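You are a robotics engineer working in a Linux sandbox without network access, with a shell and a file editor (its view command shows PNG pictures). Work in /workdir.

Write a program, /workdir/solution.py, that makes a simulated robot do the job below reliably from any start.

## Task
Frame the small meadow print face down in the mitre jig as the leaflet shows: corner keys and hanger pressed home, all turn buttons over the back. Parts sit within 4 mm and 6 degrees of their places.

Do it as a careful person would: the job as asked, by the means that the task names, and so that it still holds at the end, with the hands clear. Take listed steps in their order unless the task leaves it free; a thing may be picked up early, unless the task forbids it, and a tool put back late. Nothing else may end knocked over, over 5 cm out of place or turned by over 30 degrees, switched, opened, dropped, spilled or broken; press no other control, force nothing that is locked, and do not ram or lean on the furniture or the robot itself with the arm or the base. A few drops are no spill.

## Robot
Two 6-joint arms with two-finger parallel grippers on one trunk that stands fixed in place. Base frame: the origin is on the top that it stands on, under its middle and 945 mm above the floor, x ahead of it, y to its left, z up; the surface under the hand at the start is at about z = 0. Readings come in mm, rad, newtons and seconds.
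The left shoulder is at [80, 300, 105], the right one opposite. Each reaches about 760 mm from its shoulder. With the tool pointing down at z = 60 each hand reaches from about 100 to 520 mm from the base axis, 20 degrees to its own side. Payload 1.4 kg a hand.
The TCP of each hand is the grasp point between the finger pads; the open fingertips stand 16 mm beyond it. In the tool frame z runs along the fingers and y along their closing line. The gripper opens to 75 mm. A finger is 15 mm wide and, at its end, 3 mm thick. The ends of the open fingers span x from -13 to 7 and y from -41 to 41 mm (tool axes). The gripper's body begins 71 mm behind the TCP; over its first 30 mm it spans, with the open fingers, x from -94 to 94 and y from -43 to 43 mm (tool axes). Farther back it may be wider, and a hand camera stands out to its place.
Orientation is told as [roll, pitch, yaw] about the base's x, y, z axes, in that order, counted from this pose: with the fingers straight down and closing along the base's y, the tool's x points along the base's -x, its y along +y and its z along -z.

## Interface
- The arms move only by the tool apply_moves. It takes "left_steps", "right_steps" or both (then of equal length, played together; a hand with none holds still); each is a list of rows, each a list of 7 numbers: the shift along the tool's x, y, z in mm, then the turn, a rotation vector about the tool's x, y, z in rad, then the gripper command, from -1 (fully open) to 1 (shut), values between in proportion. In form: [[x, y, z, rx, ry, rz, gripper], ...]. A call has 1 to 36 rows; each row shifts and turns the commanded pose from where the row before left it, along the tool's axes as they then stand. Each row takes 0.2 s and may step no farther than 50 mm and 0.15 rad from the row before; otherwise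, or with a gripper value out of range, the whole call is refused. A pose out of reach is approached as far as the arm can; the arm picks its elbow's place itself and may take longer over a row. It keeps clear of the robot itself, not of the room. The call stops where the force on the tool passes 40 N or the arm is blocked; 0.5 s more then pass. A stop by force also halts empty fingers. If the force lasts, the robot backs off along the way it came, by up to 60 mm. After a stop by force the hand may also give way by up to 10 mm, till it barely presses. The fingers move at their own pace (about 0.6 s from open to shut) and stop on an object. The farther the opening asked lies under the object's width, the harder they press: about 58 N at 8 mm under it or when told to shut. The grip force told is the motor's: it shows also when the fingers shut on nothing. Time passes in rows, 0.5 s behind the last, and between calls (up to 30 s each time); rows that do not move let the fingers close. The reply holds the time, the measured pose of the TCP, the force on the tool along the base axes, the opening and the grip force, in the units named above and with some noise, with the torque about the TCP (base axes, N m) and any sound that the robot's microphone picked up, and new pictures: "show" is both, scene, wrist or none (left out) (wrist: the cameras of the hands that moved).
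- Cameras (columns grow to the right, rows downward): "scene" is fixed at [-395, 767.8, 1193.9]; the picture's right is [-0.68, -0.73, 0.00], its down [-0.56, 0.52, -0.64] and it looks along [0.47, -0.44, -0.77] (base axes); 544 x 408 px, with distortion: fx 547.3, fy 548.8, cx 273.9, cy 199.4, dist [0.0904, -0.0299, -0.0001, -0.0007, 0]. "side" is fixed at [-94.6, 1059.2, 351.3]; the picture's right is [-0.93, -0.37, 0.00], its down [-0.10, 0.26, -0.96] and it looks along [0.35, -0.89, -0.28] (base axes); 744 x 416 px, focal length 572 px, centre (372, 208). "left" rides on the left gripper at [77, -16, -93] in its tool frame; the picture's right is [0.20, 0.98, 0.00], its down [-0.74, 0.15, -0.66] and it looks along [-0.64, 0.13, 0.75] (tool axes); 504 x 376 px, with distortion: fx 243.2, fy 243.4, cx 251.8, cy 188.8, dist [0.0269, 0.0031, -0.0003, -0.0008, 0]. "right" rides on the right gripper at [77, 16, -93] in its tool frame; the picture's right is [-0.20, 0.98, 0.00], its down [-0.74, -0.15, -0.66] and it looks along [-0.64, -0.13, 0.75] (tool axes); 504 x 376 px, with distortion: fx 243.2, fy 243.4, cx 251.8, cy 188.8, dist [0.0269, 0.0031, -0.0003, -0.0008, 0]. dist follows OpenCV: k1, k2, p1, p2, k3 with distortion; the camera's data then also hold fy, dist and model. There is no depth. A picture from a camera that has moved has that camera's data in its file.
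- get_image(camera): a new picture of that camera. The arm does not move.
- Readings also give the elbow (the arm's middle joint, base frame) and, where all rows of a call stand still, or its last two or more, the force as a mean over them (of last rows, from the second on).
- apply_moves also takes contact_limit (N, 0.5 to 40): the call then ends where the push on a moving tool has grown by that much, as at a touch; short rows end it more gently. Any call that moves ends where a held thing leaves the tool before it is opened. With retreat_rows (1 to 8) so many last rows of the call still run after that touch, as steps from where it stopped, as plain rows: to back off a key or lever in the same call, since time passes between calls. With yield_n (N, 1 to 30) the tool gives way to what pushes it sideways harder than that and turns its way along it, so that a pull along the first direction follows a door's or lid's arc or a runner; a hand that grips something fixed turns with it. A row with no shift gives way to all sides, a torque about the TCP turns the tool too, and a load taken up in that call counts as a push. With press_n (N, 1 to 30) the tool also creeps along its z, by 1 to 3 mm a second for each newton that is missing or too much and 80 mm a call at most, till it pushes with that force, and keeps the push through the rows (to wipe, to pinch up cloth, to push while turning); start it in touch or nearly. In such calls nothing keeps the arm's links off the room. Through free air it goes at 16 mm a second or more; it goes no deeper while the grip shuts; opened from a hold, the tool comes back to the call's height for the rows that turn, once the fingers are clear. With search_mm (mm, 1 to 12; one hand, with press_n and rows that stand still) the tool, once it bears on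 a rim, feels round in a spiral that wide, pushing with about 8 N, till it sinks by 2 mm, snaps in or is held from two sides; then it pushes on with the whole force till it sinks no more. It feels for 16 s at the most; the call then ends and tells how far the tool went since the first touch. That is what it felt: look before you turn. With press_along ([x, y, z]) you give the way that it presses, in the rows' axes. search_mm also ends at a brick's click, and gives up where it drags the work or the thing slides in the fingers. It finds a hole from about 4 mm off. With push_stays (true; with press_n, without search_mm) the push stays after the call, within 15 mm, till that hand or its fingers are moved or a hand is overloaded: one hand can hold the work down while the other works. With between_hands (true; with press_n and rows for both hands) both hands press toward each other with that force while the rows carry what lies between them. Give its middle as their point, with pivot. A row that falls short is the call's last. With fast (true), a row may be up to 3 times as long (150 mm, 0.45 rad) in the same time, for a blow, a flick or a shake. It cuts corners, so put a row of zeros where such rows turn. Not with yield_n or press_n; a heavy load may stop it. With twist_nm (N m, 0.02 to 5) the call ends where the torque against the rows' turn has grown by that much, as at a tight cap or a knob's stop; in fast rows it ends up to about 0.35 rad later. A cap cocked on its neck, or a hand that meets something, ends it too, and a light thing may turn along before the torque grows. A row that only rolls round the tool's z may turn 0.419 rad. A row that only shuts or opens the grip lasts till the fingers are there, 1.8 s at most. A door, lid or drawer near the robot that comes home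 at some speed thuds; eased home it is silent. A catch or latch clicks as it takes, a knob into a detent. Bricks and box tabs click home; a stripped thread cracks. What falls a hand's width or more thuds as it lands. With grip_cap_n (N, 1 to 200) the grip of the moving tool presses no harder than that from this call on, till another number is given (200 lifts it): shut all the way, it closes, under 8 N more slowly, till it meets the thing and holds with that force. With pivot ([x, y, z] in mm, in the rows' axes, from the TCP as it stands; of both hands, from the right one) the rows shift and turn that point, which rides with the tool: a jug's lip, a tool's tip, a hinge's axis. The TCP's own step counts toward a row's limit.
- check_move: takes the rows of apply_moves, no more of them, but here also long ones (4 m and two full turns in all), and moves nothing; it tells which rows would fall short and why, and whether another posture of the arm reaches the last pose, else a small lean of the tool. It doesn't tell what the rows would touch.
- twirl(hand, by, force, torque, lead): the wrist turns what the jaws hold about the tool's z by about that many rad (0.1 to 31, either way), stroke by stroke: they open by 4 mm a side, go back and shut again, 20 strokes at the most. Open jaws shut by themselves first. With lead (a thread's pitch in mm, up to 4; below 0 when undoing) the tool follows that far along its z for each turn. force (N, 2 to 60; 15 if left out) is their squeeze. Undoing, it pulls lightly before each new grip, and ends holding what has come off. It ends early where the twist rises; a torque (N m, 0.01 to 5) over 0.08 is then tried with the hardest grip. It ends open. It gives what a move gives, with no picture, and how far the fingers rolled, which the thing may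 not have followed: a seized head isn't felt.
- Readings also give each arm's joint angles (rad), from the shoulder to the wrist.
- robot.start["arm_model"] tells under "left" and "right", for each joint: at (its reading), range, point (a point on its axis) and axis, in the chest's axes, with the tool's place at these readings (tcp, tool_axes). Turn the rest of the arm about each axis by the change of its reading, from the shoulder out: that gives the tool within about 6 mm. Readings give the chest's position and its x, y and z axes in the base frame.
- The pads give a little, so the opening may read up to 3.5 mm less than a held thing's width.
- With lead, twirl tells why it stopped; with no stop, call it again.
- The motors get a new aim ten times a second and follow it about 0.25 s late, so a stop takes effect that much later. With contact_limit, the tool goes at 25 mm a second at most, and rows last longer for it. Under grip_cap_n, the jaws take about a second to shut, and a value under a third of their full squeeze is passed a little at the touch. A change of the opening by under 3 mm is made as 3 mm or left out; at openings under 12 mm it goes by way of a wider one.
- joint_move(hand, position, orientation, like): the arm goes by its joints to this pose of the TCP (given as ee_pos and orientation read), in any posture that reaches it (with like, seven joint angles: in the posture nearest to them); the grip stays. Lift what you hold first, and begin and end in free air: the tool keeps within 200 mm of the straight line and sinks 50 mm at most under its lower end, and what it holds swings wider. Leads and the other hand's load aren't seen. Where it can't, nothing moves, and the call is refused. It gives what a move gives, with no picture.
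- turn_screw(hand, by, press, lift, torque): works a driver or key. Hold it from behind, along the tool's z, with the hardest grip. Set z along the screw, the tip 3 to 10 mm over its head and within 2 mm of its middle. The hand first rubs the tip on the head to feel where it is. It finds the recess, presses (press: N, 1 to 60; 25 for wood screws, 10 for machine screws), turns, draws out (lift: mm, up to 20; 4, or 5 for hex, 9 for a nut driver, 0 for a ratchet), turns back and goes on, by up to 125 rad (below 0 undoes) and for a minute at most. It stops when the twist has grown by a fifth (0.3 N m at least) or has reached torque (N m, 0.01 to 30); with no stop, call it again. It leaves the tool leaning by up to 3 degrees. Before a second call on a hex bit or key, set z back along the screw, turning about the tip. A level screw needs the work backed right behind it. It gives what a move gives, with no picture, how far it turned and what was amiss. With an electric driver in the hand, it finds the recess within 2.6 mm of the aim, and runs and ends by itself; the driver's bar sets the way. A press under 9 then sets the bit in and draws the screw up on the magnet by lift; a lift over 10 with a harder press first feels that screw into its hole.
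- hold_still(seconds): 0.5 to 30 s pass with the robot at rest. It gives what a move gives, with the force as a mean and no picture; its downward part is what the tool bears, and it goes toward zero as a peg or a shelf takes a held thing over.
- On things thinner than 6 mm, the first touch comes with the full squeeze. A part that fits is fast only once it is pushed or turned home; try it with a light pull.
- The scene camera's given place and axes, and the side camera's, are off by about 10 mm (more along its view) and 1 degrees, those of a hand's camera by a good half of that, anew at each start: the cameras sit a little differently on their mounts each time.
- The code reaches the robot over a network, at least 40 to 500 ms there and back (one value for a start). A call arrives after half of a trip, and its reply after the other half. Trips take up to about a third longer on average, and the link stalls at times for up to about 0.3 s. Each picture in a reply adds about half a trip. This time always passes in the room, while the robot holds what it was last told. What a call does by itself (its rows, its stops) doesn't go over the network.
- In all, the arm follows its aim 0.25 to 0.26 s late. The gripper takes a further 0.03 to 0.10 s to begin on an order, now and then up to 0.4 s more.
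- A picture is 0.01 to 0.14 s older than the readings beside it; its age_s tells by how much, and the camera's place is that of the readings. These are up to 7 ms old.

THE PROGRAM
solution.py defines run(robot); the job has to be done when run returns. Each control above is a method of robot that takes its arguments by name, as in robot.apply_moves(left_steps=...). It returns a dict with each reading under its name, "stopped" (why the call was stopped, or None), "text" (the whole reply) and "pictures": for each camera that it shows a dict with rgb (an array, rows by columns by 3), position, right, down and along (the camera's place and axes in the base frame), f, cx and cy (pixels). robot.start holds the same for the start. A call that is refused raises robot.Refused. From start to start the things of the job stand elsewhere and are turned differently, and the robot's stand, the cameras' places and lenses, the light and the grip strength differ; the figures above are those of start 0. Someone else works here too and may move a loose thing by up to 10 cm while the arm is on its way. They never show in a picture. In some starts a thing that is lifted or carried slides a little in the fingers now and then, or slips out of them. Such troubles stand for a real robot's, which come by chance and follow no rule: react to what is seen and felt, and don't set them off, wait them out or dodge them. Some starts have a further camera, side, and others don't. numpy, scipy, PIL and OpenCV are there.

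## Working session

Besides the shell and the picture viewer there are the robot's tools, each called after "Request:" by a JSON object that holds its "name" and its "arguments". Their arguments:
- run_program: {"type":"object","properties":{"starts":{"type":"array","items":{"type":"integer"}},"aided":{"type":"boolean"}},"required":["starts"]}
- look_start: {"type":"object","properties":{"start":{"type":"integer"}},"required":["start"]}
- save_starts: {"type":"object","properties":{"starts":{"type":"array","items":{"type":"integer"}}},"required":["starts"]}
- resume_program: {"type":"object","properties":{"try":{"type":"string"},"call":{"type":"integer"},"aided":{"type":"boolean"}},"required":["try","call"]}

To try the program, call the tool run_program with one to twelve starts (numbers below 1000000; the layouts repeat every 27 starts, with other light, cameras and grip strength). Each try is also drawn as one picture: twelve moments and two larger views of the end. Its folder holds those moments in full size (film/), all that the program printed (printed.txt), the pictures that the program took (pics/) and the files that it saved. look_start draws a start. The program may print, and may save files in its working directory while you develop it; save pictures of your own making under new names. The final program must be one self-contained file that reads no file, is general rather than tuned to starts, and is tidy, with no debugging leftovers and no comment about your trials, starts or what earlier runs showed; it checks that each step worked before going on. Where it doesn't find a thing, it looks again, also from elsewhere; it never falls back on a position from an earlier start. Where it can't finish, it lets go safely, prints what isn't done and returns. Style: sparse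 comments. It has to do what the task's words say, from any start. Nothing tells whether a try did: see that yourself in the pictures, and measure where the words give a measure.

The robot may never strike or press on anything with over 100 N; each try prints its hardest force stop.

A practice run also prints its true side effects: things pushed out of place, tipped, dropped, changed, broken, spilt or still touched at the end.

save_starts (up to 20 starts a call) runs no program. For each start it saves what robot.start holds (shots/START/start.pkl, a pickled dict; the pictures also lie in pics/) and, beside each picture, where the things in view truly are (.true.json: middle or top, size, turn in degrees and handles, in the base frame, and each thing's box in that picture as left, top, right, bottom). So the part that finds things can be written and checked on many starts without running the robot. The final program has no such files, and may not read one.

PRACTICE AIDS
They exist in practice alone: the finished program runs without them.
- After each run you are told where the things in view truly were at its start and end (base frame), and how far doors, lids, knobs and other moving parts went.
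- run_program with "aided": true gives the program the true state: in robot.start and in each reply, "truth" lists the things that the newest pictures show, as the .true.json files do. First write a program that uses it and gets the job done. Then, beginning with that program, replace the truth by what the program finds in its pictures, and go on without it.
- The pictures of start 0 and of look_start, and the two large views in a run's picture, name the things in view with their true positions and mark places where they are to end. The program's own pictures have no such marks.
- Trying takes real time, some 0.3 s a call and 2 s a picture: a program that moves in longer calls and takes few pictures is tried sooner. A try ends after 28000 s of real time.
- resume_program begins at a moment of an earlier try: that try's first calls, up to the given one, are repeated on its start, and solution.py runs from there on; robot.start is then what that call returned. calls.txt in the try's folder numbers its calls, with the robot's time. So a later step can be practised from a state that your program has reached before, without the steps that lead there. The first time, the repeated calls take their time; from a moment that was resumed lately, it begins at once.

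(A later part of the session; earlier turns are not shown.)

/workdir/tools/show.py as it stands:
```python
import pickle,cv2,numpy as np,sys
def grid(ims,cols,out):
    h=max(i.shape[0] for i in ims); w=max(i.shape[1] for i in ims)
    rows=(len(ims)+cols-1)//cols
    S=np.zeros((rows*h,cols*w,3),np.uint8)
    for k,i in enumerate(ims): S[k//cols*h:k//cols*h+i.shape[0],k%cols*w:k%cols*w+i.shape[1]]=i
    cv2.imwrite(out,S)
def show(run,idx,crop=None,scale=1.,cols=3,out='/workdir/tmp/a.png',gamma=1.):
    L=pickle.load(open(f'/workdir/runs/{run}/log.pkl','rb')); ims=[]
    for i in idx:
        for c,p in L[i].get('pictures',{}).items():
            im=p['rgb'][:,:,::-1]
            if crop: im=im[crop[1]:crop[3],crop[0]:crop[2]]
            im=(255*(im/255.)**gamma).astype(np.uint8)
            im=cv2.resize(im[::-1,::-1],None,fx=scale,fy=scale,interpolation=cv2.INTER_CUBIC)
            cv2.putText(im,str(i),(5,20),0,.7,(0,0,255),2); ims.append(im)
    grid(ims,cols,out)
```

```bash
cd /workdir; cat src/a_geometry.py src/b_vision.py
```

```text
"""Frames the small meadow print face down in the mitre jig, as the leaflet shows.

Lengths are in mm, poses are 4 x 4 matrices in the base frame with z = 0 on the bench.
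"""
import itertools

import cv2
import numpy as np
from scipy.spatial import ConvexHull
from scipy.spatial.transform import Rotation

# ---------------------------------------------------------------- geometry

norm = np.linalg.norm
rad = np.radians
DOWN = np.diag([-1., 1., -1.])
UP = np.array([0., 0., 1.])


class Failed(Exception):
    """A step did not work."""


def rot(v):
    return cv2.Rodrigues(np.array(v, float))[0]


def rotvec(R):
    return Rotation.from_matrix(R).as_rotvec()


def pose(p=(0, 0, 0), R=np.eye(3)):
    T = np.eye(4)
    T[:3, :3], T[:3, 3] = R, p
    return T


def inv(T):
    return pose(-T[:3, :3].T @ T[:3, 3], T[:3, :3].T)


def app(T, X):
    return np.asarray(X, float) @ T[:3, :3].T + T[:3, 3]


def twist(v):
    return pose(v[:3], rot(v[3:]))


def untwist(T):
    return np.r_[T[:3, 3], rotvec(T[:3, :3])]


def shift(x=0., y=0., z=0.):
    return pose((x, y, z))


def turn(x=0., y=0., z=0.):
    """Turns by these degrees about x, then y, then z."""
    return pose(R=rot([0, 0, rad(z)]) @ rot([0, rad(y), 0]) @ rot([rad(x), 0, 0]))


def flat(x, y, z=0., yaw=0.):
    return shift(x, y, z) @ turn(z=yaw)


def yaw_of(T):
    return np.degrees(np.arctan2(T[1, 0], T[0, 0]))


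def wrap(a, period=360.):
    return (a + period / 2) % period - period / 2


def downward(p, yaw=0., pitch=0., roll=0.):
    """Tool pose with the fingers down; pitch swings them away from the camera's side."""
    return pose(p) @ turn(roll, -pitch, yaw) @ pose(R=DOWN)


def blend(A, B, t):
    return pose(A[:3, 3] + t * (B[:3, 3] - A[:3, 3]), A[:3, :3] @ rot(t * rotvec(A[:3, :3].T @ B[:3, :3])))


def apart(A, B):
    """Distance and angle in degrees between two poses."""
    c = (np.trace(A[:3, :3].T @ B[:3, :3]) - 1) / 2
    return norm(A[:3, 3] - B[:3, 3]), np.degrees(np.arccos(np.clip(c, -1, 1)))


def ramp(x, a, b):
    return np.clip((x - a) / (b - a), 0, 1)


def robust_fit(fun, x, scale, prior, iters=3):
    """Gauss-Newton with Cauchy weights and a prior around zero; gives x, residuals, information."""
    for _ in range(iters):
        r = fun(x)
        J = np.stack([(fun(x + e) - r) / 1e-4 for e in np.eye(len(x)) * 1e-4], 1)
        w = 1 / (1 + (r / scale) ** 2)
        H = J.T @ (J * w[:, None])
        x = x - np.linalg.solve(H + np.diag(1 / prior ** 2), J.T @ (w * r) + x / prior ** 2)
    return x, fun(x), H


# ---------------------------------------------------------------- pictures and model fitting

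def grab(im, uv):
    shape = uv.shape[:-1]
    uv = uv.reshape(shape[0], -1, 2).astype(np.float32)
    out = cv2.remap(im, uv[..., 0], uv[..., 1], cv2.INTER_LINEAR, borderMode=cv2.BORDER_REPLICATE)
    return out.reshape(shape + im.shape[2:])


class Picture:
    """A hand camera's picture, with maps of how much each pixel looks like each material."""

    def __init__(self, data, mount, opening, T=np.eye(4)):
        self.f = np.array([data['f'], data.get('fy', data['f'])])
        self.c = np.array([data['cx'], data['cy']])
        self.k = np.array(data.get('dist', np.zeros(5)), float)
        self.T, self.mount, self.opening = T, mount, opening
        self.im = data['rgb'].astype(np.float32)
        self.size = np.array(self.im.shape[1::-1])
        own = self.hand_mask()
        grey = np.median(self.im[cv2.erode(own, np.ones((15, 15))) > 0], 0) + 4
        self.hidden = cv2.dilate(own, np.ones((7, 7))).astype(np.float32)
        smooth = (cv2.GaussianBlur(self.im, (0, 0), .7) + 4) * grey.mean() / grey * [.985, .985, 1.03]
        r, g, b = np.log(smooth).transpose(2, 0, 1).astype(np.float32)
        self.red, self.warm, self.light = r - g, g - b, g - np.log(grey.mean())
        yellow = ramp(g - b, .42, .62) * ramp(r - g, .62, .52)
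        self.maps = {
            'blue': ramp(b - r, .2, .36),
            'yellow': yellow,
            'wood': ramp(r - g, .13, .25) * (1 - yellow),
            'finger': ramp(self.light, .62, .42) * ramp(np.hypot(r - g, g - b + .04), .2, .12),
        }

    def project(self, X):
        x, y = X[..., 0] / X[..., 2], X[..., 1] / X[..., 2]
        r, k = np.minimum(x * x + y * y, 3), self.k
        g = 1 + r * (k[0] + r * (k[1] + r * k[4]))
        return np.stack([x * g + 2 * k[2] * x * y + k[3] * (r + 2 * x * x),
                         y * g + k[2] * (r + 2 * y * y) + 2 * k[3] * x * y], -1) * self.f + self.c

    def ray(self, uv):
        uv = np.asarray(uv, float)
        X = np.concatenate([(uv - self.c) / self.f, np.ones(uv.shape[:-1] + (1,))], -1)
        for _ in range(4):
            X[..., :2] += (uv - self.project(X)) / self.f
        return X

    def on_level(self, uv, z):
        d = self.ray(uv) @ self.T[:3, :3].T
        return self.T[:3, 3] + d * ((z - self.T[2, 3]) / np.minimum(d[..., 2:], -1e-3))

    def pixels(self, X):
        """Pixels of points in the base frame, and which of them are in sight."""
        C = app(inv(self.T), X)
        front = C[..., 2] > 15
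        C[..., 2] = np.maximum(C[..., 2], 15)
        uv = self.project(C)
        return uv, front & (uv > 3).all(-1) & (uv < self.size - 4).all(-1) & (grab(self.hidden, uv) < .5)

    def read(self, image, X):
        uv, seen = self.pixels(X)
        return np.where(seen, grab(self.maps[image] if isinstance(image, str) else image, uv), np.nan)

    def hand_mask(self):
        mask = np.zeros(self.im.shape[:2], np.uint8)
        parts = [(P + [0, self.opening / 2, 0]) * [1, s, 1] for P in FINGER_PARTS for s in (1, -1)]
        parts.append(np.array([(x, y, z) for x, z in ((9, -58), (9, -90), (-60, -58), (-60, -100))
                               for y in (-self.opening / 2 - 27, self.opening / 2 + 27)]))
        for P in parts:
            uv = self.project(app(inv(self.mount), P))
            cv2.fillConvexPoly(mask, cv2.convexHull(uv.round().astype(np.int32)), 1)
        return mask

    def blobs(self, material, least):
        mask = (self.maps[material] > .5) & (self.hidden < .5)
        n, labels, stats, _ = cv2.connectedComponentsWithStats(mask.astype(np.uint8))
        return [np.argwhere(labels == i)[:, ::-1].astype(float) for i in range(1, n) if stats[i, 4] >= least]


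def hull(V):
    e = ConvexHull(V).equations
    return e[np.unique(e.round(4), axis=0, return_index=True)[1]]


def cast(H, origin, D, grow=0.):
    """Distance along each ray to a convex solid."""
    d = D @ H[:, :3].T
    t = -(H[:, :3] @ origin + H[:, 3] - grow) / np.where(abs(d) < 1e-9, 1e-9, d)
    near, far = np.where(d < 0, t, -np.inf).max(-1), np.where(d >= 0, t, np.inf).min(-1)
    return np.where((near < far) & (near > 0), near, np.inf)


def ring(points, z):
    return [(x, y, z) for x, y in points]


def rect(x0, x1, y0, y1, inset=0.):
    (x0, x1), (y0, y1) = sorted((x0, x1)), sorted((y0, y1))
    return [(x0 + inset, y0 + inset), (x1 - inset, y0 + inset), (x1 - inset, y1 - inset), (x0 + inset, y1 - inset)]


def circle(r, x=0., y=0., n=16):
    return [(x + r * np.cos(a), y + r * np.sin(a)) for a in np.arange(n) * 2 * np.pi / n]


def prism(points, z0, z1):
    return ring(points, z0), ring(points, z1)


class Shape:
    """Convex solids of known materials; their outlines are what is matched in pictures."""

    def __init__(self):
        self.edges, self.kinds, self.solids = np.zeros((0, 2, 3)), np.array([], str), []

    def add(self, material, *rings, edges=True):
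        rings = [np.array(r, float) for r in rings]
        self.solids.append((hull(np.vstack(rings)), material))
        if edges:
            E = [(r[i - 1], r[i]) for r in rings for i in range(len(r))]
            E += [pair for a, b in zip(rings, rings[1:]) for pair in zip(a, b)]
            self.edges = np.concatenate([self.edges, [e for e in E if norm(e[1] - e[0]) > .1]])
            self.kinds = np.concatenate([self.kinds, [material] * (len(self.edges) - len(self.kinds))])
        return self

    def join(self, other, T=np.eye(4), edges=True):
        self.solids += [(H @ inv(T), m) for H, m in other.solids]
        if edges:
            self.edges = np.concatenate([self.edges, app(T, other.edges)])
            self.kinds = np.concatenate([self.kinds, other.kinds])
        return self

    def seen_material(self, T, D):
        """Material met by camera rays D; T takes the shape into the camera's frame."""
        origin, D = inv(T)[:3, 3], D @ T[:3, :3]
        depth = [cast(H, origin, D) for H, _ in self.solids] + [np.full(len(D), 1e9)]
        return np.array([m for _, m in self.solids] + ['none'])[np.argmin(depth, 0)]

    def outline(self, pic, T, gap=3.):
        """Visible points where a material ends: points, pixels, outward normals, materials."""
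        ends = app(T, self.edges)
        ends[..., 2] = np.maximum(ends[..., 2], 15)
        count = np.clip(norm(pic.project(ends[:, 1]) - pic.project(ends[:, 0]), axis=1) / gap, 1, 100).astype(int)
        i = np.repeat(np.arange(len(count)), count)
        t = np.concatenate([(np.arange(n) + .5) / n for n in count])
        along = self.edges[i, 1] - self.edges[i, 0]
        X = self.edges[i, 0] + along * t[:, None]
        C = app(T, X)
        C[:, 2] = np.maximum(C[:, 2], 1)
        uv = pic.project(C)
        d = pic.project(C + along @ T[:3, :3].T * 1e-4) - uv
        N = d[:, ::-1] * [1, -1] / (norm(d, axis=1)[:, None] + 1e-12)
        ok = (C[:, 2] > 15) & (uv > 4).all(1) & (uv < pic.size - 5).all(1) & (grab(pic.hidden, uv) < .5)
        origin = inv(T)[:3, 3]
        depth = norm(X - origin, axis=1)
        for H, _ in self.solids:
            ok[ok] = cast(H, origin, (X[ok] - origin) / depth[ok, None], -.03) > depth[ok] - .4
        X, uv, N, kinds = X[ok], uv[ok], N[ok], self.kinds[i[ok]]
        a, b, far_a, far_b = [self.seen_material(T, pic.ray(uv + k * N)) == kinds for k in (-.3, .3, -2, 2)]
        ok = (a != b) & (far_a == a) & (far_b == b)
        return X[ok], uv[ok], (N * np.where(a, 1, -1)[:, None])[ok], kinds[ok]


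def find_edges(pic, uv, N, kinds, reach, avoid_hand=True):
    """Seeks along each normal for the step at which the material ends."""
    ks = np.arange(-reach - 3, reach + 3.01, .5)
    P = uv[:, None] + ks[None, :, None] * N[:, None]
    side = N[:, None, ::-1] * [1, -1]
    colour = (grab(pic.im, P) + grab(pic.im, P + side) + grab(pic.im, P - side)) / 3
    step = norm(colour[:, 8:-4] - colour[:, 4:-8], axis=2)
    inside = np.zeros(P.shape[:2], np.float32)
    for kind in set(kinds):
        inside[kinds == kind] = grab(pic.maps[kind], P[kinds == kind]) if kind in pic.maps else -.1 * ks
    score = np.sqrt(step) * np.clip(inside[:, 2:-10] - inside[:, 11:-1], 0, 1) * np.exp(-.5 * (ks[6:-6] / reach) ** 2)
    if avoid_hand:
        score *= grab(pic.hidden, P[:, 6:-6]) < .5
    score[:, 1:-1] *= (step[:, 1:-1] >= step[:, 2:]) & (step[:, 1:-1] > step[:, :-2])
    k, j = score[:, 1:-1].argmax(1) + 1, np.arange(len(uv))
    a, b, c = step[j, k - 1], step[j, k], step[j, k + 1]
    offset = ks[6:-6][k] + np.clip(.25 * (a - c) / np.minimum(a - 2 * b + c, -1e-6), -.5, .5)
    return score[j, k] > 1.3, uv + offset[:, None] * N


class Fit:
    """Pose of a shape in some pictures; slack is the expected error in x, y, z (mm) and about them (degrees)."""

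    def __init__(self, pics, shape, T, slack, reaches=(10, 6, 3, 2)):
        slack = np.r_[slack[:3], rad(slack[3:])]
        free = slack > 0
        x = np.zeros(free.sum())
        self.T, self.share, self.count = T, 0., 0

        def posed(x):
            v = np.zeros(6)
            v[free] = x
            return T @ twist(v)

        for reach in reaches:
            found, total = [], 0
            for pic in pics:
                X, uv, N, kinds = shape.outline(pic, inv(pic.T) @ posed(x))
                total += len(X)
                if len(X):
                    ok, at = find_edges(pic, uv, N, kinds, reach)
                    found.append((pic, inv(pic.T), X[ok], N[ok], at[ok]))
            if sum(len(f[2]) for f in found) < 8:
                self.share, self.count = 0., 0
                return

            def errors(x):
                P = posed(x)
                return np.concatenate([((pic.project(app(C @ P, X)) - at) * N).sum(1) for pic, C, X, N, at in found])

            x, r, self.information = robust_fit(errors, x, reach / 4, slack[free])
            self.T, self.count = posed(x), int((abs(r) < 1).sum())
            self.share = self.count / total


# ---------------------------------------------------------------- the gripper as its camera sees it

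FINGER_OUTER = np.array([(5.2, 3.67, 12.1), (5.4, 7.49, -10.4), (5.4, 8.59, -14.4), (5.7, 17.86, -37), (5.2, 24, -50.8)])
FINGER_INNER = np.array([(3.5, .56, 15.2), (-5.7, .6, 15.5), (-9.5, .59, 11.9), (-18.7, .5, .9), (-34.5, 1.56, -16.6),
                         (-50.3, 2.6, -34.7)])
FINGER_PARTS = [np.array([(5.5, 0, 16), (-6, 0, 16), (5.5, 3, 16), (-6, 3, 16), (5.5, 0, -14), (5.5, 8.6, -14),
                          (-32, 1, -14), (-32, 6, -14)]),
                np.array([(5.5, 0, -14), (5.5, 8.6, -14), (-32, 1, -14), (5.5, 1, -62), (5.5, 25, -62), (5.5, 24, -50),
                          (-72, 3, -58)])]
TIP = 16.


def nominal_mount(side):
    along = np.array([-.644, .133 * side, .753])
    right = np.array([along[1], -along[0], 0]) / norm(along[:2])
    along /= norm(along)
    return pose((77, -16 * side, -93), np.stack([right, np.cross(along, right), along], 1))


def fit_mount(pics, side):
    """The camera's pose on the gripper, from the outlines of the empty fingers."""
    x, t = np.zeros(6), (np.arange(12)[:, None] + .5) / 12
    for reach in (45, 30, 20, 10, 5, 3, 2):
        found, T = [], inv(nominal_mount(side) @ twist(x))
        for pic, sign, (line, out) in itertools.product(pics, (1, -1), ((FINGER_OUTER, 1), (FINGER_INNER, -1))):
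            line = (line + [0, pic.opening / 2, 0]) * [1, sign, 1]
            X = np.vstack([a + (b - a) * t for a, b in zip(line, line[1:])])
            uv = pic.project(app(T, X))
            d = pic.project(app(T, X + np.repeat(np.diff(line, axis=0), len(t), 0) * 1e-3)) - uv
            N = d[:, ::-1] * [1, -1] / norm(d, axis=1)[:, None]
            N *= np.sign(N[:, :1]) * sign * out
            ok, at = find_edges(pic, uv, N, np.full(len(X), 'finger'), reach, False)
            ok &= (at > 2).all(1) & (at < pic.size - 3).all(1)
            found.append((pic, X[ok], N[ok], at[ok]))

        def errors(x):
            T = inv(nominal_mount(side) @ twist(x))
            return np.concatenate([((pic.project(app(T, X)) - at) * N).sum(1) for pic, X, N, at in found])

        x, r, H = robust_fit(errors, x, reach / 4, np.r_[[6.] * 3, [.015] * 3] / max(1, reach / 5))
    return nominal_mount(side) @ twist(x), (abs(r) < 1).sum() / (216 * len(pics))
```

```bash
cd /workdir; cat src/c_kinematics.py src/d_models.py
```

```text
# ---------------------------------------------------------------- kinematics

UPPER, FORE, BEND = 264., np.hypot(245, 60), np.arctan2(60, 245)
WRIST_TO_TCP = np.array([44., 0., 166.3])
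LOW = np.array([-2.4, -1.45, .5, -1.5, -1.5, -2.03])
HIGH = np.array([2.4, 2., 2.95, 1.5, 1.5, 2.03])


def joints_for(side, T):
    """Joint angles of an ideal arm at a tool pose; None beyond its reach."""
    R = T[:3, :3]
    w = T[:3, 3] - R @ WRIST_TO_TCP - [60, 300 * side, 105]
    azimuth = np.arctan2(w[1], w[0])
    R = rot([0, 0, -azimuth]) @ R
    swing, pitch = np.arcsin(np.clip(R[1, 2], -1, 1)), np.arctan2(R[0, 2], -R[2, 2])
    M = (rot([0, -pitch, 0]) @ rot([swing, 0, 0]) @ DOWN).T @ R
    r, h = np.hypot(w[0], w[1]) - 20 - 74 * np.sin(pitch), w[2] + 74 * np.cos(pitch)
    c = (UPPER ** 2 + r * r + h * h - FORE ** 2) / (2 * UPPER * np.hypot(r, h))
    if abs(c) > 1:
        return None
    shoulder = np.arctan2(r, h) - np.arccos(c)
    elbow = np.arctan2(r - UPPER * np.sin(shoulder), h - UPPER * np.cos(shoulder)) + BEND - shoulder
    return np.array([azimuth, shoulder, elbow, np.pi - pitch - shoulder - elbow, swing, np.arctan2(M[1, 0], M[0, 0])])


def chain(side, q):
    """Tool pose of an ideal arm, and a point on and the direction of each joint's axis."""
    Z = rot([0, 0, q[0]])
    foot, f = np.array([60., 300 * side, 105]), q[1] + q[2] - BEND
    shoulder = foot + Z[:, 0] * 20
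    elbow = shoulder + UPPER * (Z[:, 0] * np.sin(q[1]) + UP * np.cos(q[1]))
    wrist = elbow + FORE * (Z[:, 0] * np.sin(f) + UP * np.cos(f))
    B = Z @ rot([0, q[1] + q[2] + q[3] - np.pi, 0])
    centre = wrist - 74 * B[:, 2]
    R = B @ rot([q[4], 0, 0]) @ DOWN @ rot([0, 0, q[5]])
    return (pose(centre + R @ WRIST_TO_TCP, R), np.array([foot, shoulder, elbow, wrist, centre, centre]),
            np.array([UP, Z[:, 1], Z[:, 1], Z[:, 1], B[:, 0], R[:, 2]]))


def gravity(side, q):
    T, P, A = chain(side, q)
    places = np.array([P[0], (P[1] + P[2]) / 2, (P[2] + P[3]) / 2, P[3] + .74 * (P[4] - P[3]) + 30 * A[4], P[4],
                       app(T, (-35, 0, -90))])
    weights = np.triu(np.tile([0, .0144, .0096, .0046, .0039, .0059], (6, 1)))
    lever = weights @ places - weights.sum(1)[:, None] * P
    return lever[:, 0] * A[:, 1] - lever[:, 1] * A[:, 0]


def margin(q):
    return -1. if q is None else min((q - LOW).min(), (HIGH - q).min())


class Calibration:
    """How the true tool pose follows from the motors: offsets, sag, play, and the arm's and tool's seats."""
    MEAN = np.r_[np.zeros(6), rad([0, .035, .02, .4, .55, 0]), rad([-.14, -.04, -.02, -.03, -.05, -.05]), np.zeros(6),
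                 0, 0, .7, 0, 0, 0]
    SPREAD = np.r_[[.05] * 6, rad([.01, .03, .04, .25, .25, .2]), [rad(.03)] * 6,
                   1.5, 1.5, 1.5, .01, .01, 1e-5, .4, .25, .4, .002, .003, .002]

    def __init__(self, side, x=np.zeros(30)):
        self.side, self.x = side, x
        v = self.MEAN + x * self.SPREAD
        self.offset, self.sag, self.play = v[:6], v[6:12], v[12:18]
        self.base, self.tool = pose(R=rot(v[21:24])), twist(v[24:])
        home = downward((400, 300 * side, 125))
        self.base[:3, 3] = home[:3, 3] + v[18:21] - self.pose(joints_for(side, home))[:3, 3]

    def pose(self, q, way=0., load=None):
        load = gravity(self.side, q) if load is None else load
        return self.base @ chain(self.side, q + self.offset + self.sag * load + self.play * way)[0] @ self.tool

    def joints(self, T, way=0.):
        q = joints_for(self.side, inv(self.base) @ T @ inv(self.tool))
        if q is not None:
            q = q - self.offset - self.play * way
            return q - self.sag * gravity(self.side, q)


def fit_calibration(views, jig, x):
    """Both arms' calibrations and the jig's pose; a view is (side, joints, way, jig in the tool's frame)."""
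    loads = [gravity(side, q) for side, q, *_ in views]

    def unpack(x):
        return {1: Calibration(1, x[3:33]), -1: Calibration(-1, x[33:])}, jig @ flat(x[0] * 40, x[1] * 40, 0, x[2] * 8)

    def errors(x):
        arms, J = unpack(x)
        out = []
        for (side, q, way, seen), load in zip(views, loads):
            E = inv(J) @ arms[side].pose(q, way, load) @ seen
            out += [E[:3, 3] / .3, (E - E.T)[[2, 0, 1], [1, 2, 0]] / rad(.16)]
        return np.concatenate(out)

    x = robust_fit(errors, x, 1e3, np.ones(63), 1)[0]
    x = robust_fit(errors, x, 4., np.ones(63), 2)[0]
    return x, *unpack(x)


# ---------------------------------------------------------------- the kit

JIG_LEVEL = 12.
PLATE_TOP = 5.1
DEPTH, LIP = 22., 8.
LENGTHS = {'short': 178., 'long': 229.}
PIVOTS = {'short': (0.,), 'long': (-40., 40.)}
SIDES = {'right': ('short', flat(0, -99.5, 0, 0)), 'far': ('long', flat(74, 0, 0, 90)),
         'near': ('long', flat(-74, 0, 0, -90)), 'left': ('short', flat(0, 99.5, 0, 180))}
CORNERS = [flat(a * 74.6, b * 100.1, 0, -45 * a * b) for a in (1, -1) for b in (1, -1)]


def jig_shape():
    """Origin on the jig's floor, x along its arrow."""
    plate = (-58.6, 58.6, -84.05, 84.05)
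    shape = Shape().add('blue', *prism(rect(*plate), 0, 1.6), ring(rect(*plate, 3.3), PLATE_TOP))
    for a, b in itertools.product((1, -1), repeat=2):
        for r in (a * 89.5, a * 103.5, b * 70, b * 129), (a * 44.5, a * 89.5, b * 115, b * 129):
            shape.add('blue', *prism(rect(*r), 0, 6.8), ring(rect(*r, 3.2), 10))
    for part in [(29.1, 0), (-3.4, 29.3), (-3.4, -29.3)], rect(-29.05, -3.4, -9.85, 9.85):
        shape.add('yellow', *prism(part, PLATE_TOP, PLATE_TOP + .1))
    return shape


def mitred(kind, y0, y1):
    half = LENGTHS[kind] / 2 - 15
    return [(y0 - half, y0), (half - y0, y0), (half - y1, y1), (y1 - half, y1)]


def moulding_shape(kind, buttons=True):
    """Origin under its middle, y towards the rebate."""
    shape = Shape().add('wood', *prism(mitred(kind, -15, 9), 0, DEPTH)).add('wood', *prism(mitred(kind, 9, 15), 0, LIP))
    for x in PIVOTS[kind] if buttons else ():
        shape.join(BUTTON, shift(x, 2, DEPTH))
    return shape


def key_shape():
    """Origin under its middle, x along it."""
    shape = Shape()
    for a in (1, -1):
        shape.add('yellow', ring([(0, -2), (a * 8.8, -4.2), (a * 8.8, 4.2), (0, 2)], 0),
                  *prism([(0, -3.1), (a * 10, -5.5), (a * 10, 5.5), (0, 3.1)], 3, 16))
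    return shape


JIG = jig_shape()
BUTTON = Shape().add('yellow', *prism(rect(-5, 20, -5, 5), 0, 2)).add('yellow', *prism(rect(8, 20, -1.5, 1.5), 2, 12))
MOULDINGS = {kind: moulding_shape(kind) for kind in LENGTHS}
KEY = key_shape()
HANGER = Shape().add('yellow', *prism(circle(9), 0, 9)).add('yellow', *prism(rect(5, 28, -7, 7), 7.5, 9))
```

```bash
cd /workdir; cat src/e_arm.py
```

```text
# ---------------------------------------------------------------- moving an arm

FRICTION = np.array([4.2, 15, 6, 7.5, 7.5, 7]) / 1000
SCATTER = np.array([1.2, 3, 6, 4, 2, 2]) / 1000
OPEN = 75.


class Slipped(Failed):
    """The held thing left the fingers."""


def box(T, x0, x1, y0, y1, z0, z1):
    """An obstacle: the pose of its middle, inverted, and its half sizes."""
    low, high = np.array([x0, y0, z0]), np.array([x1, y1, z1])
    return inv(T @ pose((low + high) / 2)), abs(high - low) / 2


def box_gaps(balls, boxes):
    """Least distance from balls (x, y, z, radius) to each box."""
    M, half = np.array([b[0] for b in boxes]), np.array([b[1] for b in boxes])
    d = abs(balls[:, :3] @ M[:, :3, :3].transpose(0, 2, 1) + M[:, None, :3, 3]) - half[:, None]
    return (norm(np.maximum(d, 0), axis=2) + np.minimum(d.max(2), 0) - balls[:, 3]).min(1)


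def ball_gap(a, b):
    return (norm(a[:, None, :3] - b[None, :, :3], axis=2) - a[:, 3:] - b[:, 3]).min()


def beads(points, radius, step):
    """Balls along a polyline."""
    points = np.array(points, float)
    P = np.vstack([np.linspace(a, b, int(norm(b - a) / step) + 2) for a, b in zip(points, points[1:])])
    return np.c_[P, np.full(len(P), radius)]


def moved(T, balls):
    return np.c_[app(T, balls[:, :3]), balls[:, 3]]


FINGER_BALLS = np.vstack([beads([(4, 1.5, -58), (4, 1.5, 14.5), (-5, 1.5, 14.5), (-33, 3, -16), (-78, 5, -60)], 1.5, 11),
                          beads([(4, 3, 3), (4, 7, -14), (4, 23, -52), (4, 23, -66), (-75, 20, -66)], 1.5, 14)])


class Arm:
    def __init__(self, job, name):
        self.job, self.name, self.side = job, name, 1 if name == 'left' else -1
        self.cal, self.mount = Calibration(self.side), nominal_mount(self.side)
        self.fix, self.way, self.droop, self.q = np.eye(4), np.zeros(6), np.zeros(6), None
        self.gap, self.load = OPEN, None
        self.update(job.robot.start)
        self.aim, self.aim_known = self.read, False
        self.body = np.array([(x, y, -82, 24) for x in (-72, -40, -8) for y in (-22, 22)] +
                             [(-44, 0, -118, 34), (77, -16 * self.side, -97, 21), (35, -8 * self.side, -105, 16)], float)

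    def update(self, reply):
        self.read = pose(reply[self.name + '_ee_pos'], Rotation.from_euler('xyz', reply[self.name + '_orientation']).as_matrix() @ DOWN)
        q = joints_for(self.side, self.read)
        if self.q is not None:
            self.way = np.clip(self.way + (q - self.q) / .0024, -1, 1)
        self.q, self.opening = q, reply[self.name + '_opening']
        self.force = np.array(reply[self.name + '_contact_force'])

    @property
    def T(self):
        return self.fix @ self.cal.pose(self.q, self.way)

    @property
    def other(self):
        return self.job.right if self.side > 0 else self.job.left

    def joints(self, T, way=0.):
        return self.cal.joints(inv(self.fix) @ T, way)

    # clearance

    def hand_balls(self, gap=None):
        fingers = FINGER_BALLS + [0, (self.gap if gap is None else gap) / 2, 0, 0]
        return np.vstack([fingers, fingers * [1, -1, 1, 1], self.body])

    def balls(self, q, gap=None):
        T, P, A = chain(self.side, q + self.cal.offset)
        links = [np.c_[np.linspace(P[1], P[2], 5), [45] * 5], np.c_[np.linspace(P[2], P[3], 6), [50, 45, 40, 36, 36, 40]],
                 [(*P[4], 36), (*(P[4] + 48 * A[4]), 36), (*(P[3] + 40 * A[4]), 32)]]
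        hand = self.hand_balls(gap) if self.load is None else np.vstack([self.hand_balls(gap), self.load])
        return moved(self.fix @ self.cal.base, np.vstack([moved(T, hand)] + links))

    def clearance(self, q, gap=None, skip=(), other=True):
        """Least distance from the arm and its load to the room, the robot's mast and the other arm."""
        if margin(q) < 0:
            return -np.inf
        B = self.balls(q, gap)
        least = min(box_gaps(B, [b for name, b in self.job.obstacles.items() if name not in skip]).min(),
                    (norm(B[:, :2], axis=1) - B[:, 3]).min() - 65,
                    ball_gap(B[:-14], np.array([(60, 300 * self.side, z, 62) for z in (20, 70, 115)])))
        return min(least, ball_gap(B, self.other.balls(self.other.q)) - 10) if other else least

    def room(self, T, gap=None, skip=(), other=False):
        return self.clearance(self.joints(T), gap, skip, other)

    # rows

    def send(self, aims, gap=None, **options):
        """Plays these commanded poses; gives the reply."""
        self.gap = self.gap if gap is None else gap
        grip = float(np.clip(1 - 2 * self.gap / OPEN, -1, 1))
        path = [self.aim]
        for aim in aims:
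            distance, angle = apart(path[-1], aim)
            n, last = int(max(distance / 45, angle / 8)) + 1, path[-1]
            path += [blend(last, aim, (i + 1) / n) for i in range(n)]
        rows = [[*map(float, untwist(inv(a) @ b)), grip] for a, b in zip(path, path[1:])]
        for i in range(0, len(rows), 36):
            reply = self.job.call('apply_moves', **{self.name + '_steps': rows[i:i + 36]}, **options)
            short = any('reach' in key for key in reply)
            if reply['stopped'] or short:
                self.aim, self.aim_known = self.read, False
                if 'contact_limit' in options and not short:
                    return reply
                raise Failed(f"the {self.name} arm was stopped: {reply['stopped'] or 'out of reach'}")
        self.aim = path[-1]
        return reply

    def aim_at(self, q):
        return chain(self.side, np.clip(q, LOW - .03, HIGH + .03))[0]

    def lag(self):
        """How far each joint's command leads it, beyond what holds it against gravity."""
        return joints_for(self.side, self.aim) - self.q - self.droop

    def follow(self, qs, learn=True, **options):
        """Goes through these joint angles, leading each joint by its friction."""
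        lead, aims, first, last = np.clip(self.lag() / FRICTION, -1, 1), [], self.q, self.q
        for q in qs:
            lead = np.clip(lead + (q - last) / .002, -1, 1)
            aims.append(self.aim_at(q + self.droop + lead * FRICTION))
            last = q
        reply = self.send(aims + aims[-1:], **options)
        if learn and not options:
            self.droop = self.droop + .4 * (abs(self.q - first) > .015) * np.clip(self.lag() - lead * FRICTION, -.02, .02)
        return reply

    def settle(self, T, across=.5, height=.8, angle=.8, point=(0, 0, TIP), tries=14):
        """Brings a point of the tool to its place in small steps, by the joints that are likeliest to get it there."""
        weights = 1 / np.r_[across, across, height, [rad(angle)] * 3]
        for _ in range(tries):
            now = self.T
            e = np.r_[app(T, point) - app(now, point), rotvec(T[:3, :3] @ now[:3, :3].T)] * weights
            if max(norm(e[:2]), abs(e[2]), norm(e[3:])) < 1:
                return True
            ideal, P, A = chain(self.side, self.q + self.cal.offset)
            J = np.c_[np.cross(A, app(ideal, point) - P), A].T * weights[:, None]
            options = []
            for used in list(itertools.product((False, True), repeat=6))[1:]:
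                dq = np.zeros(6)
                dq[list(used)] = np.linalg.lstsq(J[:, used], e, rcond=None)[0]
                scatter = np.minimum(SCATTER, .4 * SCATTER + .4 * abs(dq)) * used
                options.append((norm(e - J @ dq) ** 2 + norm(J * scatter) ** 2, dq))
            dq = min(options, key=lambda o: o[0])[1]
            lag, sign = self.lag(), np.sign(dq)
            lag = np.where(dq == 0, lag, sign * np.clip(lag * sign, .8 * FRICTION, FRICTION + .02))
            self.send([self.aim_at(self.q + self.droop + lag + dq)] * 2)
        return False

    def line(self, T, step=25., start=None):
        start = self.T if start is None else start
        distance, angle = apart(start, T)
        n = int(max(distance / step, angle / min(6, step / 2))) + 1
        return [self.joints(blend(start, T, (i + 1) / n)) for i in range(n)]

    def move(self, T, step=15., **options):
        """Straight to a pose, without looking for obstacles."""
        qs = self.line(T, step)
        if min(map(margin, qs)) < -.03:
            raise Failed(f'the {self.name} arm cannot reach')
        return self.follow(qs, **options)

    def lift(self, height, step=15.):
        """Straight up, leaning the hand forward where the wrist is at its end."""
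        q, T = self.q, shift(z=height) @ self.T
        for lean in range(0, 40, 4):
            goal = pose(T[:3, 3], rot(rad(lean) * np.array([np.sin(q[0]), -np.cos(q[0]), 0])) @ T[:3, :3])
            if margin(self.joints(goal)) > 0:
                return self.move(goal, step)
        raise Failed(f'the {self.name} arm cannot rise')

    def fingers(self, gap):
        self.send([self.aim] * 3, gap)

    def renew_aim(self):
        """A stop or a push leaves the commanded pose unknown; this sets it anew, in free air."""
        if not self.aim_known:
            angles = Rotation.from_matrix(self.read[:3, :3] @ DOWN).as_euler('xyz')
            aim = self.read
            self.job.call('joint_move', hand=self.name, position=aim[:3, 3].tolist(), orientation=angles.tolist(),
                          like=self.job.reply[self.name + '_joint angles'])
            self.aim, self.aim_known = aim, True

    # planning

    def between(self, a, b):
        n = int(max(abs(b - a).max() / .09, apart(chain(self.side, a)[0], chain(self.side, b)[0])[0] / 28)) + 1
        return [a + (b - a) * (i + 1) / n for i in range(n)]

    def route(self, goal, skip=()):
        """Legs of joint angles that lead to the goal, clear of everything."""
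        start = self.q
        ends = self.clearance(np.clip(start, LOW, HIGH), skip=skip), self.clearance(goal, skip=skip)
        if ends[1] < 0:
            raise Failed(f'the {self.name} arm has no room at its goal')
        near = [chain(self.side, q)[0][:3, 3] for q in (start, goal)]

        def free(qs):
            for q in qs:
                if margin(q) < -.035:
                    return False
                p = chain(self.side, q)[0][:3, 3]
                need = min([18] + [e - 3 + .15 * norm(p - at) for e, at in zip(ends, near)])
                if self.clearance(np.clip(q, LOW, HIGH), skip=skip) < need:
                    return False
            return True

        line = self.line(self.fix @ self.cal.pose(goal))
        if free(line) and abs(np.diff([start] + line, axis=0)).max() < .3:
            return [line]
        if free(self.between(start, goal)):
            return [self.between(start, goal)]
        trees = [(start, None)], [(goal, None)]
        for i in range(1500):
            spread = .15 + i / 400
            target = np.clip(start + (goal - start) * self.job.random.random() +
                             self.job.random.normal(0, spread, 6) * [1, .8, .8, 1, .6, 1], LOW, HIGH)
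            joined = []
            for tree in trees:
                node = min(tree, key=lambda n: norm(n[0] - target))
                if free(self.between(node[0], target)[::-1]):
                    tree.append((target, node))
                    joined.append(tree[-1])
            if len(joined) == 2:
                path = []
                for node in joined:
                    path.reverse()
                    while node:
                        path.append(node[0])
                        node = node[1]
                legs, i = [], 0
                while i < len(path) - 1:
                    j = next(j for j in range(len(path) - 1, i, -1) if j <= i + 1 or free(self.between(path[i], path[j])))
                    legs.append(self.between(path[i], path[j]))
                    i = j
                return legs
        raise Failed(f'the {self.name} arm finds no way')

    def travel(self, T, skip=()):
        if self.other.in_way(self, T):
            self.other.park()
        for leg in self.route(self.joints(T), skip):
            self.follow(leg)
        self.renew_aim()

    def in_way(self, mover, T):
        if self.load is not None or margin(mover.joints(T)) < 0:
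            return False
        return ball_gap(mover.balls(mover.joints(T)), self.balls(self.q)) < 60

    def park(self):
        q = np.array([.3 * self.side, -.55, 1.85, 1.35, 0, 0])
        if abs(self.q - q).max() > .1:
            for leg in self.route(q):
                self.follow(leg)
            self.renew_aim()

    # looking

    def look(self):
        data = self.job.call('get_image', camera=self.name)['pictures'][self.name]
        pic = Picture(data, self.mount, self.opening, self.T @ self.mount)
        pic.data = data
        return pic

    def viewpoint(self, target, distance, heading, tilt, roll=0., ahead=20.):
        """Tool pose whose camera has the target this far off, in the free part of its picture."""
        R = downward((0, 0, 0), heading, tilt, roll)[:3, :3]
        ray = R @ np.array([-np.sin(rad(ahead)), .06 * self.side, np.cos(rad(ahead))])
        return pose(np.asarray(target) - ray * distance - R @ self.mount[:3, 3], R)

    def heading_to(self, p):
        return np.degrees(np.arctan2(p[1] - 300 * self.side, p[0] - 60))

    def view(self, target, distance, heading=None, tilt=0., ahead=20.):
        """Goes to the nearest possible viewpoint to the one asked for, and takes a picture."""
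        heading = self.heading_to(target) if heading is None else heading
        options = itertools.product((0, 15, -15, 30, -30, 50, -50, 75, -75, 105, -105, 180), (0, -15, 10, 20, 32, 45),
                                    (0, 25, 55, 90), (0, -12, 12))
        for dh, dt, dd, da in sorted(options, key=lambda o: abs(o[0]) + 2 * abs(o[1]) + .7 * o[2] + 1.5 * abs(o[3])):
            T = self.viewpoint(target, distance + dd, heading + dh, tilt + dt, 0, ahead + da)
            if margin(self.joints(T)) > .03 and self.room(T) > 14:
                self.travel(T)
                self.send([self.aim])
                return self.look()
        raise Failed(f'the {self.name} arm cannot look there')
```

```bash
cd /workdir; cat src/f_job.py src/z_dev.py tools/lib.py build.sh dev/x2.py
```

```text
# ---------------------------------------------------------------- the job

class Station:
    """The robot, the jig and what stands around them."""

    def __init__(self, robot):
        self.robot, self.reply = robot, robot.start
        self.random = np.random.default_rng(0)
        self.left, self.right = Arm(self, 'left'), Arm(self, 'right')
        self.arms = self.left, self.right
        room = np.eye(4)
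        self.obstacles = {'bench': box(room, -300, 900, -1200, 1200, -100, 0), 'wall': box(room, 640, 900, -1200, 1200, 0, 900),
                          'leaflet': box(room, 430, 640, -330, 380, 0, 150), 'unseen': box(room, 230, 640, -700, 700, 0, 135)}

    def call(self, name, **arguments):
        reply = getattr(self.robot, name)(**arguments)
        if 'left_ee_pos' in reply:
            self.reply = reply
            for arm in self.arms:
                arm.update(reply)
        return reply

    def spot_jig(self, pic):
        """The jig's fit in a picture, starting from its arrow on the blue plate."""
        best = None
        for blob in pic.blobs('yellow', 120):
            P = pic.on_level(blob, JIG_LEVEL + PLATE_TOP)
            middle = P.mean(0)
            around = pic.read('blue', middle + np.array(ring(circle(45), 0)))
            if (around > .5).sum() < 9:
                continue
            for yaw in range(0, 360, 20):
                T = flat(middle[0], middle[1], JIG_LEVEL, yaw)
                probes = app(T, ring([(22, 0), (3, 18), (3, -18), (-22, 0), (-12, 20), (-12, -20), (22, 17), (22, -17)], PLATE_TOP))
                if np.nansum((pic.read('yellow', probes) - .5) * np.repeat([1, -1], 4)) > 2.4:
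                    fit = Fit([pic], JIG, T, [20, 20, 25, 6, 6, 10], (25, 16, 10, 6, 3, 2))
                    best = fit if best is None or fit.count > best.count else best
        return best if best and best.share > .6 and best.count > 150 else None

    def find_jig(self):
        for arm in self.arms:
            arm.lift(50)
        for arm in self.arms:
            arm.park()
        for y, arm in itertools.product((60, -60, 180), self.arms):
            fit = self.spot_jig(arm.view((300, y * arm.side, 0), 360, -60 * arm.side, 15))
            if fit:
                return flat(*fit.T[:2, 3], JIG_LEVEL, yaw_of(fit.T))
        raise Failed('the jig was not found')

    def set_jig(self, J):
        self.jig = J
        self.obstacles['jig'] = box(J, -108, 108, -135, 135, -JIG_LEVEL, 10)
        self.obstacles['leaflet'] = box(J @ shift(135, 0, -JIG_LEVEL) @ turn(y=27), 0, 200, -225, 225, 0, 320)

    def calibration_poses(self, arm, count):
        """Well spread views of the jig."""
        poses = []
        for _ in range(3000):
            heading, tilt, roll, distance = self.random.uniform((-115, -15, -25, 185), (115, 50, 25, 260))
            T = arm.viewpoint(self.jig[:3, 3], distance, arm.heading_to(self.jig[:3, 3]) + heading, tilt, roll)
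            if margin(arm.joints(T)) > .1 and arm.room(T) > 25:
                poses.append(T)
            if len(poses) == 150:
                break
        Q = np.array([arm.joints(T) for T in poses]) * [3, 2, 2, 1.5, 1.5, 1]
        chosen = [int(norm(Q - Q.mean(0), axis=1).argmin())]
        while len(chosen) < count:
            chosen.append(int(norm(Q[:, None] - Q[chosen], axis=2).min(1).argmax()))
        return [poses[i] for i in sorted(chosen, key=lambda i: Q[i, 5])]

    def calibrate(self):
        """Learns where each camera sits and how each arm's readings err, from views of the jig."""
        rough = self.find_jig()
        self.set_jig(rough)
        self.obstacles['unseen'] = box(np.eye(4), 230, 640, -700, rough[1, 3] - 160, 0, 135)
        self.obstacles['low'] = box(np.eye(4), 0, 640, -700, 750, 0, 30)
        views, x = [], np.zeros(63)
        for arm in self.arms:
            arm.other.park()
            shots = []
            for i, T in enumerate(self.calibration_poses(arm, 9)):
                arm.gap = (OPEN, 45)[i % 2]
                arm.travel(T)
                arm.send([arm.aim] * 2)
                shots.append((arm.look(), arm.q, arm.way))
            arm.mount, share = fit_mount([s[0] for s in shots], arm.side)
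            for pic, q, way in shots:
                pic = Picture(pic.data, arm.mount, pic.opening, arm.cal.pose(q, way) @ arm.mount)
                fit = self.spot_jig(pic)
                if fit:
                    views.append((arm.side, q, way, arm.mount @ inv(pic.T) @ fit.T))
            if share < .5 or sum(v[0] == arm.side for v in views) < 5:
                raise Failed(f'the {arm.name} camera could not be calibrated')
            for _ in range(2):
                x, cals, J = fit_calibration(views, rough, x)
            self.left.cal, self.right.cal = cals[1], cals[-1]
            self.set_jig(J)
            arm.gap = OPEN
            arm.park()


# ---------------------------------------------------------------- development harness
import pickle, glob, os, io, traceback, time as _time
np.set_printoptions(precision=2, suppress=True, linewidth=170)
_log = open('log.txt', 'w', buffering=1)
_S = dict(calls=0, pics=0, job=None)
def say(*a): print(f"[{_S['calls']} p{_S['pics']}]", *[round(x, 2) if isinstance(x, float) else x for x in a], file=_log)
def tw(T): return untwist(T) * [1, 1, 1, 57.3, 57.3, 57.3]
class _Proxy:
    def __init__(s, r): s.r = r; s.start = r.start; s.Refused = r.Refused
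    def __getattr__(s, n):
        f = getattr(s.r, n)
        def g(**k):
            _S['calls'] += 1
            try: r = f(**k)
            except s.Refused as e:
                say('REFUSED', n, e); raise
            odd = {a: b for a, b in r.items() if b and not any(w in a for w in ('ee_pos', 'orientation', 'force', 'torque', 'opening', 'joint', 'elbow', 'chest', 'text', 'time', 'pictures', 'truth'))}
            if odd: say('ODD', n, {a: b for a, b in k.items() if 'steps' not in a}, str(odd)[:400])
            return r
        return g
_look = Arm.look
def _logged_look(self):
    pic = _look(self); _S['pics'] += 1
    d = dict(pic.data); d['rgb'] = cv2.imencode('.png', d['rgb'])[1]
    with open('pics.pkl', 'ab') as f: pickle.dump((_S['pics'], self.side, d, pic.mount, pic.opening, pic.T, self.q, self.way), f)
    return pic
Arm.look = _logged_look
class _P(pickle.Pickler):
    def persistent_id(s, o):
        if isinstance(o, _Proxy): return 'robot'
        if isinstance(o, type) and globals().get(o.__name__) is o and o.__module__ == _P.__module__: return o.__name__
        if isinstance(o, Picture): return 'none'
def checkpoint(job, name):
    with open(f"ck_{job.reply['time']:.1f}.pkl", 'wb') as f: _P(f).dump((job, _S['calls']))
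    say('CHECKPOINT', name, 't', job.reply['time'])
def restore(robot):
    for p in sorted(glob.glob(f"/workdir/runs/*/ck_{robot.start['time']:.1f}.pkl"))[::-1]:
        u = pickle.Unpickler(open(p, 'rb')); u.persistent_load = lambda k: robot if k == 'robot' else globals().get(k)
        job, n = u.load()
        if norm(np.array(job.reply['left_ee_pos']) - robot.start['left_ee_pos']) + norm(np.array(job.reply['right_ee_pos']) - robot.start['right_ee_pos']) < 2:
            _S['calls'] = n; say('restored', p); return job
    raise RuntimeError('no checkpoint at %s' % robot.start['time'])
def dev_run(robot, cls, body):
    robot = _Proxy(robot); t = _time.time(); c = _time.process_time()
    job = restore(robot) if robot.start['time'] > 0 else cls(robot)
    _S['job'] = job
    try: body(job)
    except Exception:
        say(traceback.format_exc()); print(traceback.format_exc()[-300:])
    say('END real', _time.time() - t, 'cpu', _time.process_time() - c)
import glob,pickle,sys,json,time
sys.path[:0]=['/workdir/tools']
for _f in sorted(glob.glob('/workdir/src/[a-y]_*.py')): exec(compile(open(_f).read(),_f,'exec'))
np.set_printoptions(precision=2, suppress=True, linewidth=170)
from show import grid
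def overlay(pic,items=(),scale=2,gamma=.8,box=None,flip=True,rgb=None,text=''):
    src=np.clip(pic.im if rgb is None else rgb,0,255)
    im=cv2.resize((255*(src[:,:,::-1]/255)**gamma).astype(np.uint8),None,fx=scale,fy=scale,interpolation=cv2.INTER_CUBIC)
    for shape,T in items:
        uv=shape.outline(pic,inv(pic.T)@T,gap=3/scale*1.5)[1] if isinstance(shape,Shape) else pic.pixels(app(T,shape))[0]
        for u in (uv+.5)*scale-.5:
            if 0<=u[0]<im.shape[1]-1 and 0<=u[1]<im.shape[0]-1: im[int(u[1]+.5),int(u[0]+.5)]=(0,255,0)
    if box is not None:
        if len(box)==2:
            c=pic.pixels(np.array([box[0]],float))[0][0]; h=box[1]; c=np.clip(c,h,pic.size-h); box=[c[0]-h,c[1]-h,c[0]+h,c[1]+h]
        b=(np.array(box)*scale).astype(int); im=im[b[1]:b[3],b[0]:b[2]]
    im=np.ascontiguousarray(im[::-1,::-1] if flip else im)
    if text: cv2.putText(im,str(text),(4,18),0,.6,(0,0,255),2)
    return im
def mapview(pic):
    m=pic.maps; return (m['blue'][...,None]*[0,0,255]+m['yellow'][...,None]*[255,255,0]+m['wood'][...,None]*[200,0,0]+m['finger'][...,None]*[0,110,0]+pic.hidden[...,None]*[40,40,40]).astype(np.float32)
def qof(r,c): return joints_for(1 if c=='left' else -1,pose(r[c+'_ee_pos'],Rotation.from_euler('xyz',r[c+'_orientation']).as_matrix()@DOWN))
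def oldpics(run,cal='006_start4'):
    xs,Jg,mounts,_=pickle.load(open('/workdir/tmp/cal.pkl','rb'))[cal]; L=pickle.load(open(f'/workdir/runs/{run}/log.pkl','rb')); out={}
    for i,r in enumerate(L):
        for c,d in r.get('pictures',{}).items():
            sd=1 if c=='left' else -1; q=qof(r,c)
            out[i]=Picture(d,mounts[sd],r[c+'_opening'],Calibration(sd,xs[sd]).pose(q,np.clip((q-qof(L[i-1],c))/.002,-1,1))@mounts[sd])
    return out,Jg
def rectify(pic,T,x0,x1,y0,y1,res,gamma=.7,ticks=5):
    X,Y=np.meshgrid(np.arange(x0,x1,res),np.arange(y1,y0,-res)); uv=pic.pixels(app(T,np.stack([X,Y,0*X],-1)))[0].astype(np.float32)
    im=cv2.remap(pic.im,uv[...,0],uv[...,1],cv2.INTER_CUBIC); im=(255*(np.clip(im[:,:,::-1],0,255)/255)**gamma).astype(np.uint8)
    if ticks:
        for x in np.arange(np.ceil(x0/ticks)*ticks,x1,ticks):
            for y in np.arange(np.ceil(y0/ticks)*ticks,y1,ticks): cv2.circle(im,(int((x-x0)/res+.5),int((y1-y)/res+.5)),2 if x==0 or y==0 else 1,(0,255,0),-1)
    return im
def shapefit(make,P,names,views,reaches=(4,3,2,2),slack=(3,3,3,2,2,2),sig=2.):
    """views: [pics,T]; make(P) must keep its edges in order."""
    P=np.array(P,float); sig=np.ones(len(P))*sig
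    for reach in reaches:
        S=make(P); dE=[(make(P+e*.01).edges-S.edges)/.01 for e in np.eye(len(P))]; A=np.diag(1/sig**2); B=np.zeros(len(P)); al=[]
        for v in views:
            v[1]=Fit(v[0],S,v[1],slack,(reach,reach)).T; T=v[1]; Js=[];Jp=[];R=[]
            for pic in v[0]:
                C=inv(pic.T)@T; X,uv,N,k=S.outline(pic,C,2.)
                if not len(X): continue
                ok,at=find_edges(pic,uv,N,k,reach); X,N,at=X[ok],N[ok],at[ok]
                a=S.edges[:,0]; d=S.edges[:,1]-a; t=np.clip(((X[:,None]-a)*d).sum(2)/(d*d).sum(1),0,1); i=norm(a+t[...,None]*d-X[:,None],axis=2).argmin(1); t=t[np.arange(len(i)),i][:,None]
                f=lambda C,X:((pic.project(app(C,X))-at)*N).sum(1); r=f(C,X); R.append(r)
                Jp.append(np.stack([(f(C@twist(e*1e-4),X)-r)/1e-4 for e in np.eye(6)],1)); Js.append(np.stack([(f(C,X+.01*(D[i,0]*(1-t)+D[i,1]*t))-r)/.01 for D in dE],1))
            if not R: continue
            r=np.concatenate(R); w=np.sqrt(1/(1+(r/(reach/4))**2))[:,None]; Jp=np.vstack(Jp)*w; Js=np.vstack(Js)*w; s=np.r_[slack[:3],rad(slack[3:])]+1e-6
            Hp=Jp.T@Jp+np.diag(1/s**2); K=Js.T@Jp@np.linalg.inv(Hp); A+=Js.T@Js-K@Jp.T@Js; B+=Js.T@(r*w[:,0])-K@Jp.T@(r*w[:,0]); al.append(r)
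        P=P-np.linalg.solve(A,B); al=np.concatenate(al)
    print(len(al),'med',np.median(abs(al)).round(3),dict(zip(names.split(),P.round(2).tolist())),'sd',np.sqrt(np.diag(np.linalg.inv(A))).round(2))
    return P
def loadpics(run):
    run=glob.glob(f'/workdir/runs/{run}*')[0]; out={}
    class Lazy(dict):
        def __getitem__(s,i):
            n,side,d,m,o,T,q,way=dict.__getitem__(s,i); d=dict(d); d['rgb']=cv2.imdecode(d['rgb'],1); p=Picture(d,m,o,T); p.side,p.q,p.way,p.data=side,q,way,d; return p
    out=Lazy()
    with open(run+'/pics.pkl','rb') as f:
        while True:
            try: x=pickle.load(f); out[x[0]]=x
            except EOFError: return out
def loadjob(run,k=-1):
    p=sorted(glob.glob(f'/workdir/runs/{run}*/ck_*.pkl'),key=lambda p:float(p.split('ck_')[1][:-4]))[k]
    u=pickle.Unpickler(open(p,'rb')); u.persistent_load=lambda k:globals().get(k); return u.load()[0]
def sheet(run,idx,scale=.8,cols=4,gamma=.8,out='/workdir/tmp/a.png'):
    P=loadpics(run); grid([overlay(P[i],scale=scale,gamma=gamma,text=i) for i in idx if i in P],cols,out)
#!/bin/bash
# build.sh [experiment]
cd /workdir
if [ -n "$1" ]; then cat src/[a-y]_*.py src/z_dev.py "$1" > solution.py; else cat src/[a-y]_*.py > solution.py; fi
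python -m py_compile solution.py && wc -l solution.py
def body(job):
    for a in job.arms: a.droop = np.zeros(6)
    rng = np.random.default_rng(1); rec = []
    for A in job.arms:
        A.other.park()
        for k in range(12):
            p = job.jig[:3, 3] + [*rng.uniform(-70, 70, 2), 70]; p[1] += 40 * A.side
            T = downward(p, A.heading_to(p) + rng.uniform(-90, 90))
            if A.room(shift(z=30) @ T) < 5: continue
            A.travel(shift(z=30) @ T); out = []
            for goal in (T, shift(z=-4) @ T):
                if goal is T: A.move(T)
                e = [norm((A.T - goal)[:2, 3])]
                for i in range(16):
                    if A.settle(goal, .4, .8, .8, tries=1): break
                    e.append(norm(app(A.T, (0, 0, TIP))[:2] - app(goal, (0, 0, TIP))[:2]))
                out.append(np.round(e, 1).tolist())
            say(A.name, (A.droop * 1000).round(0), *out)
def run(robot): dev_run(robot, Station, body)
```

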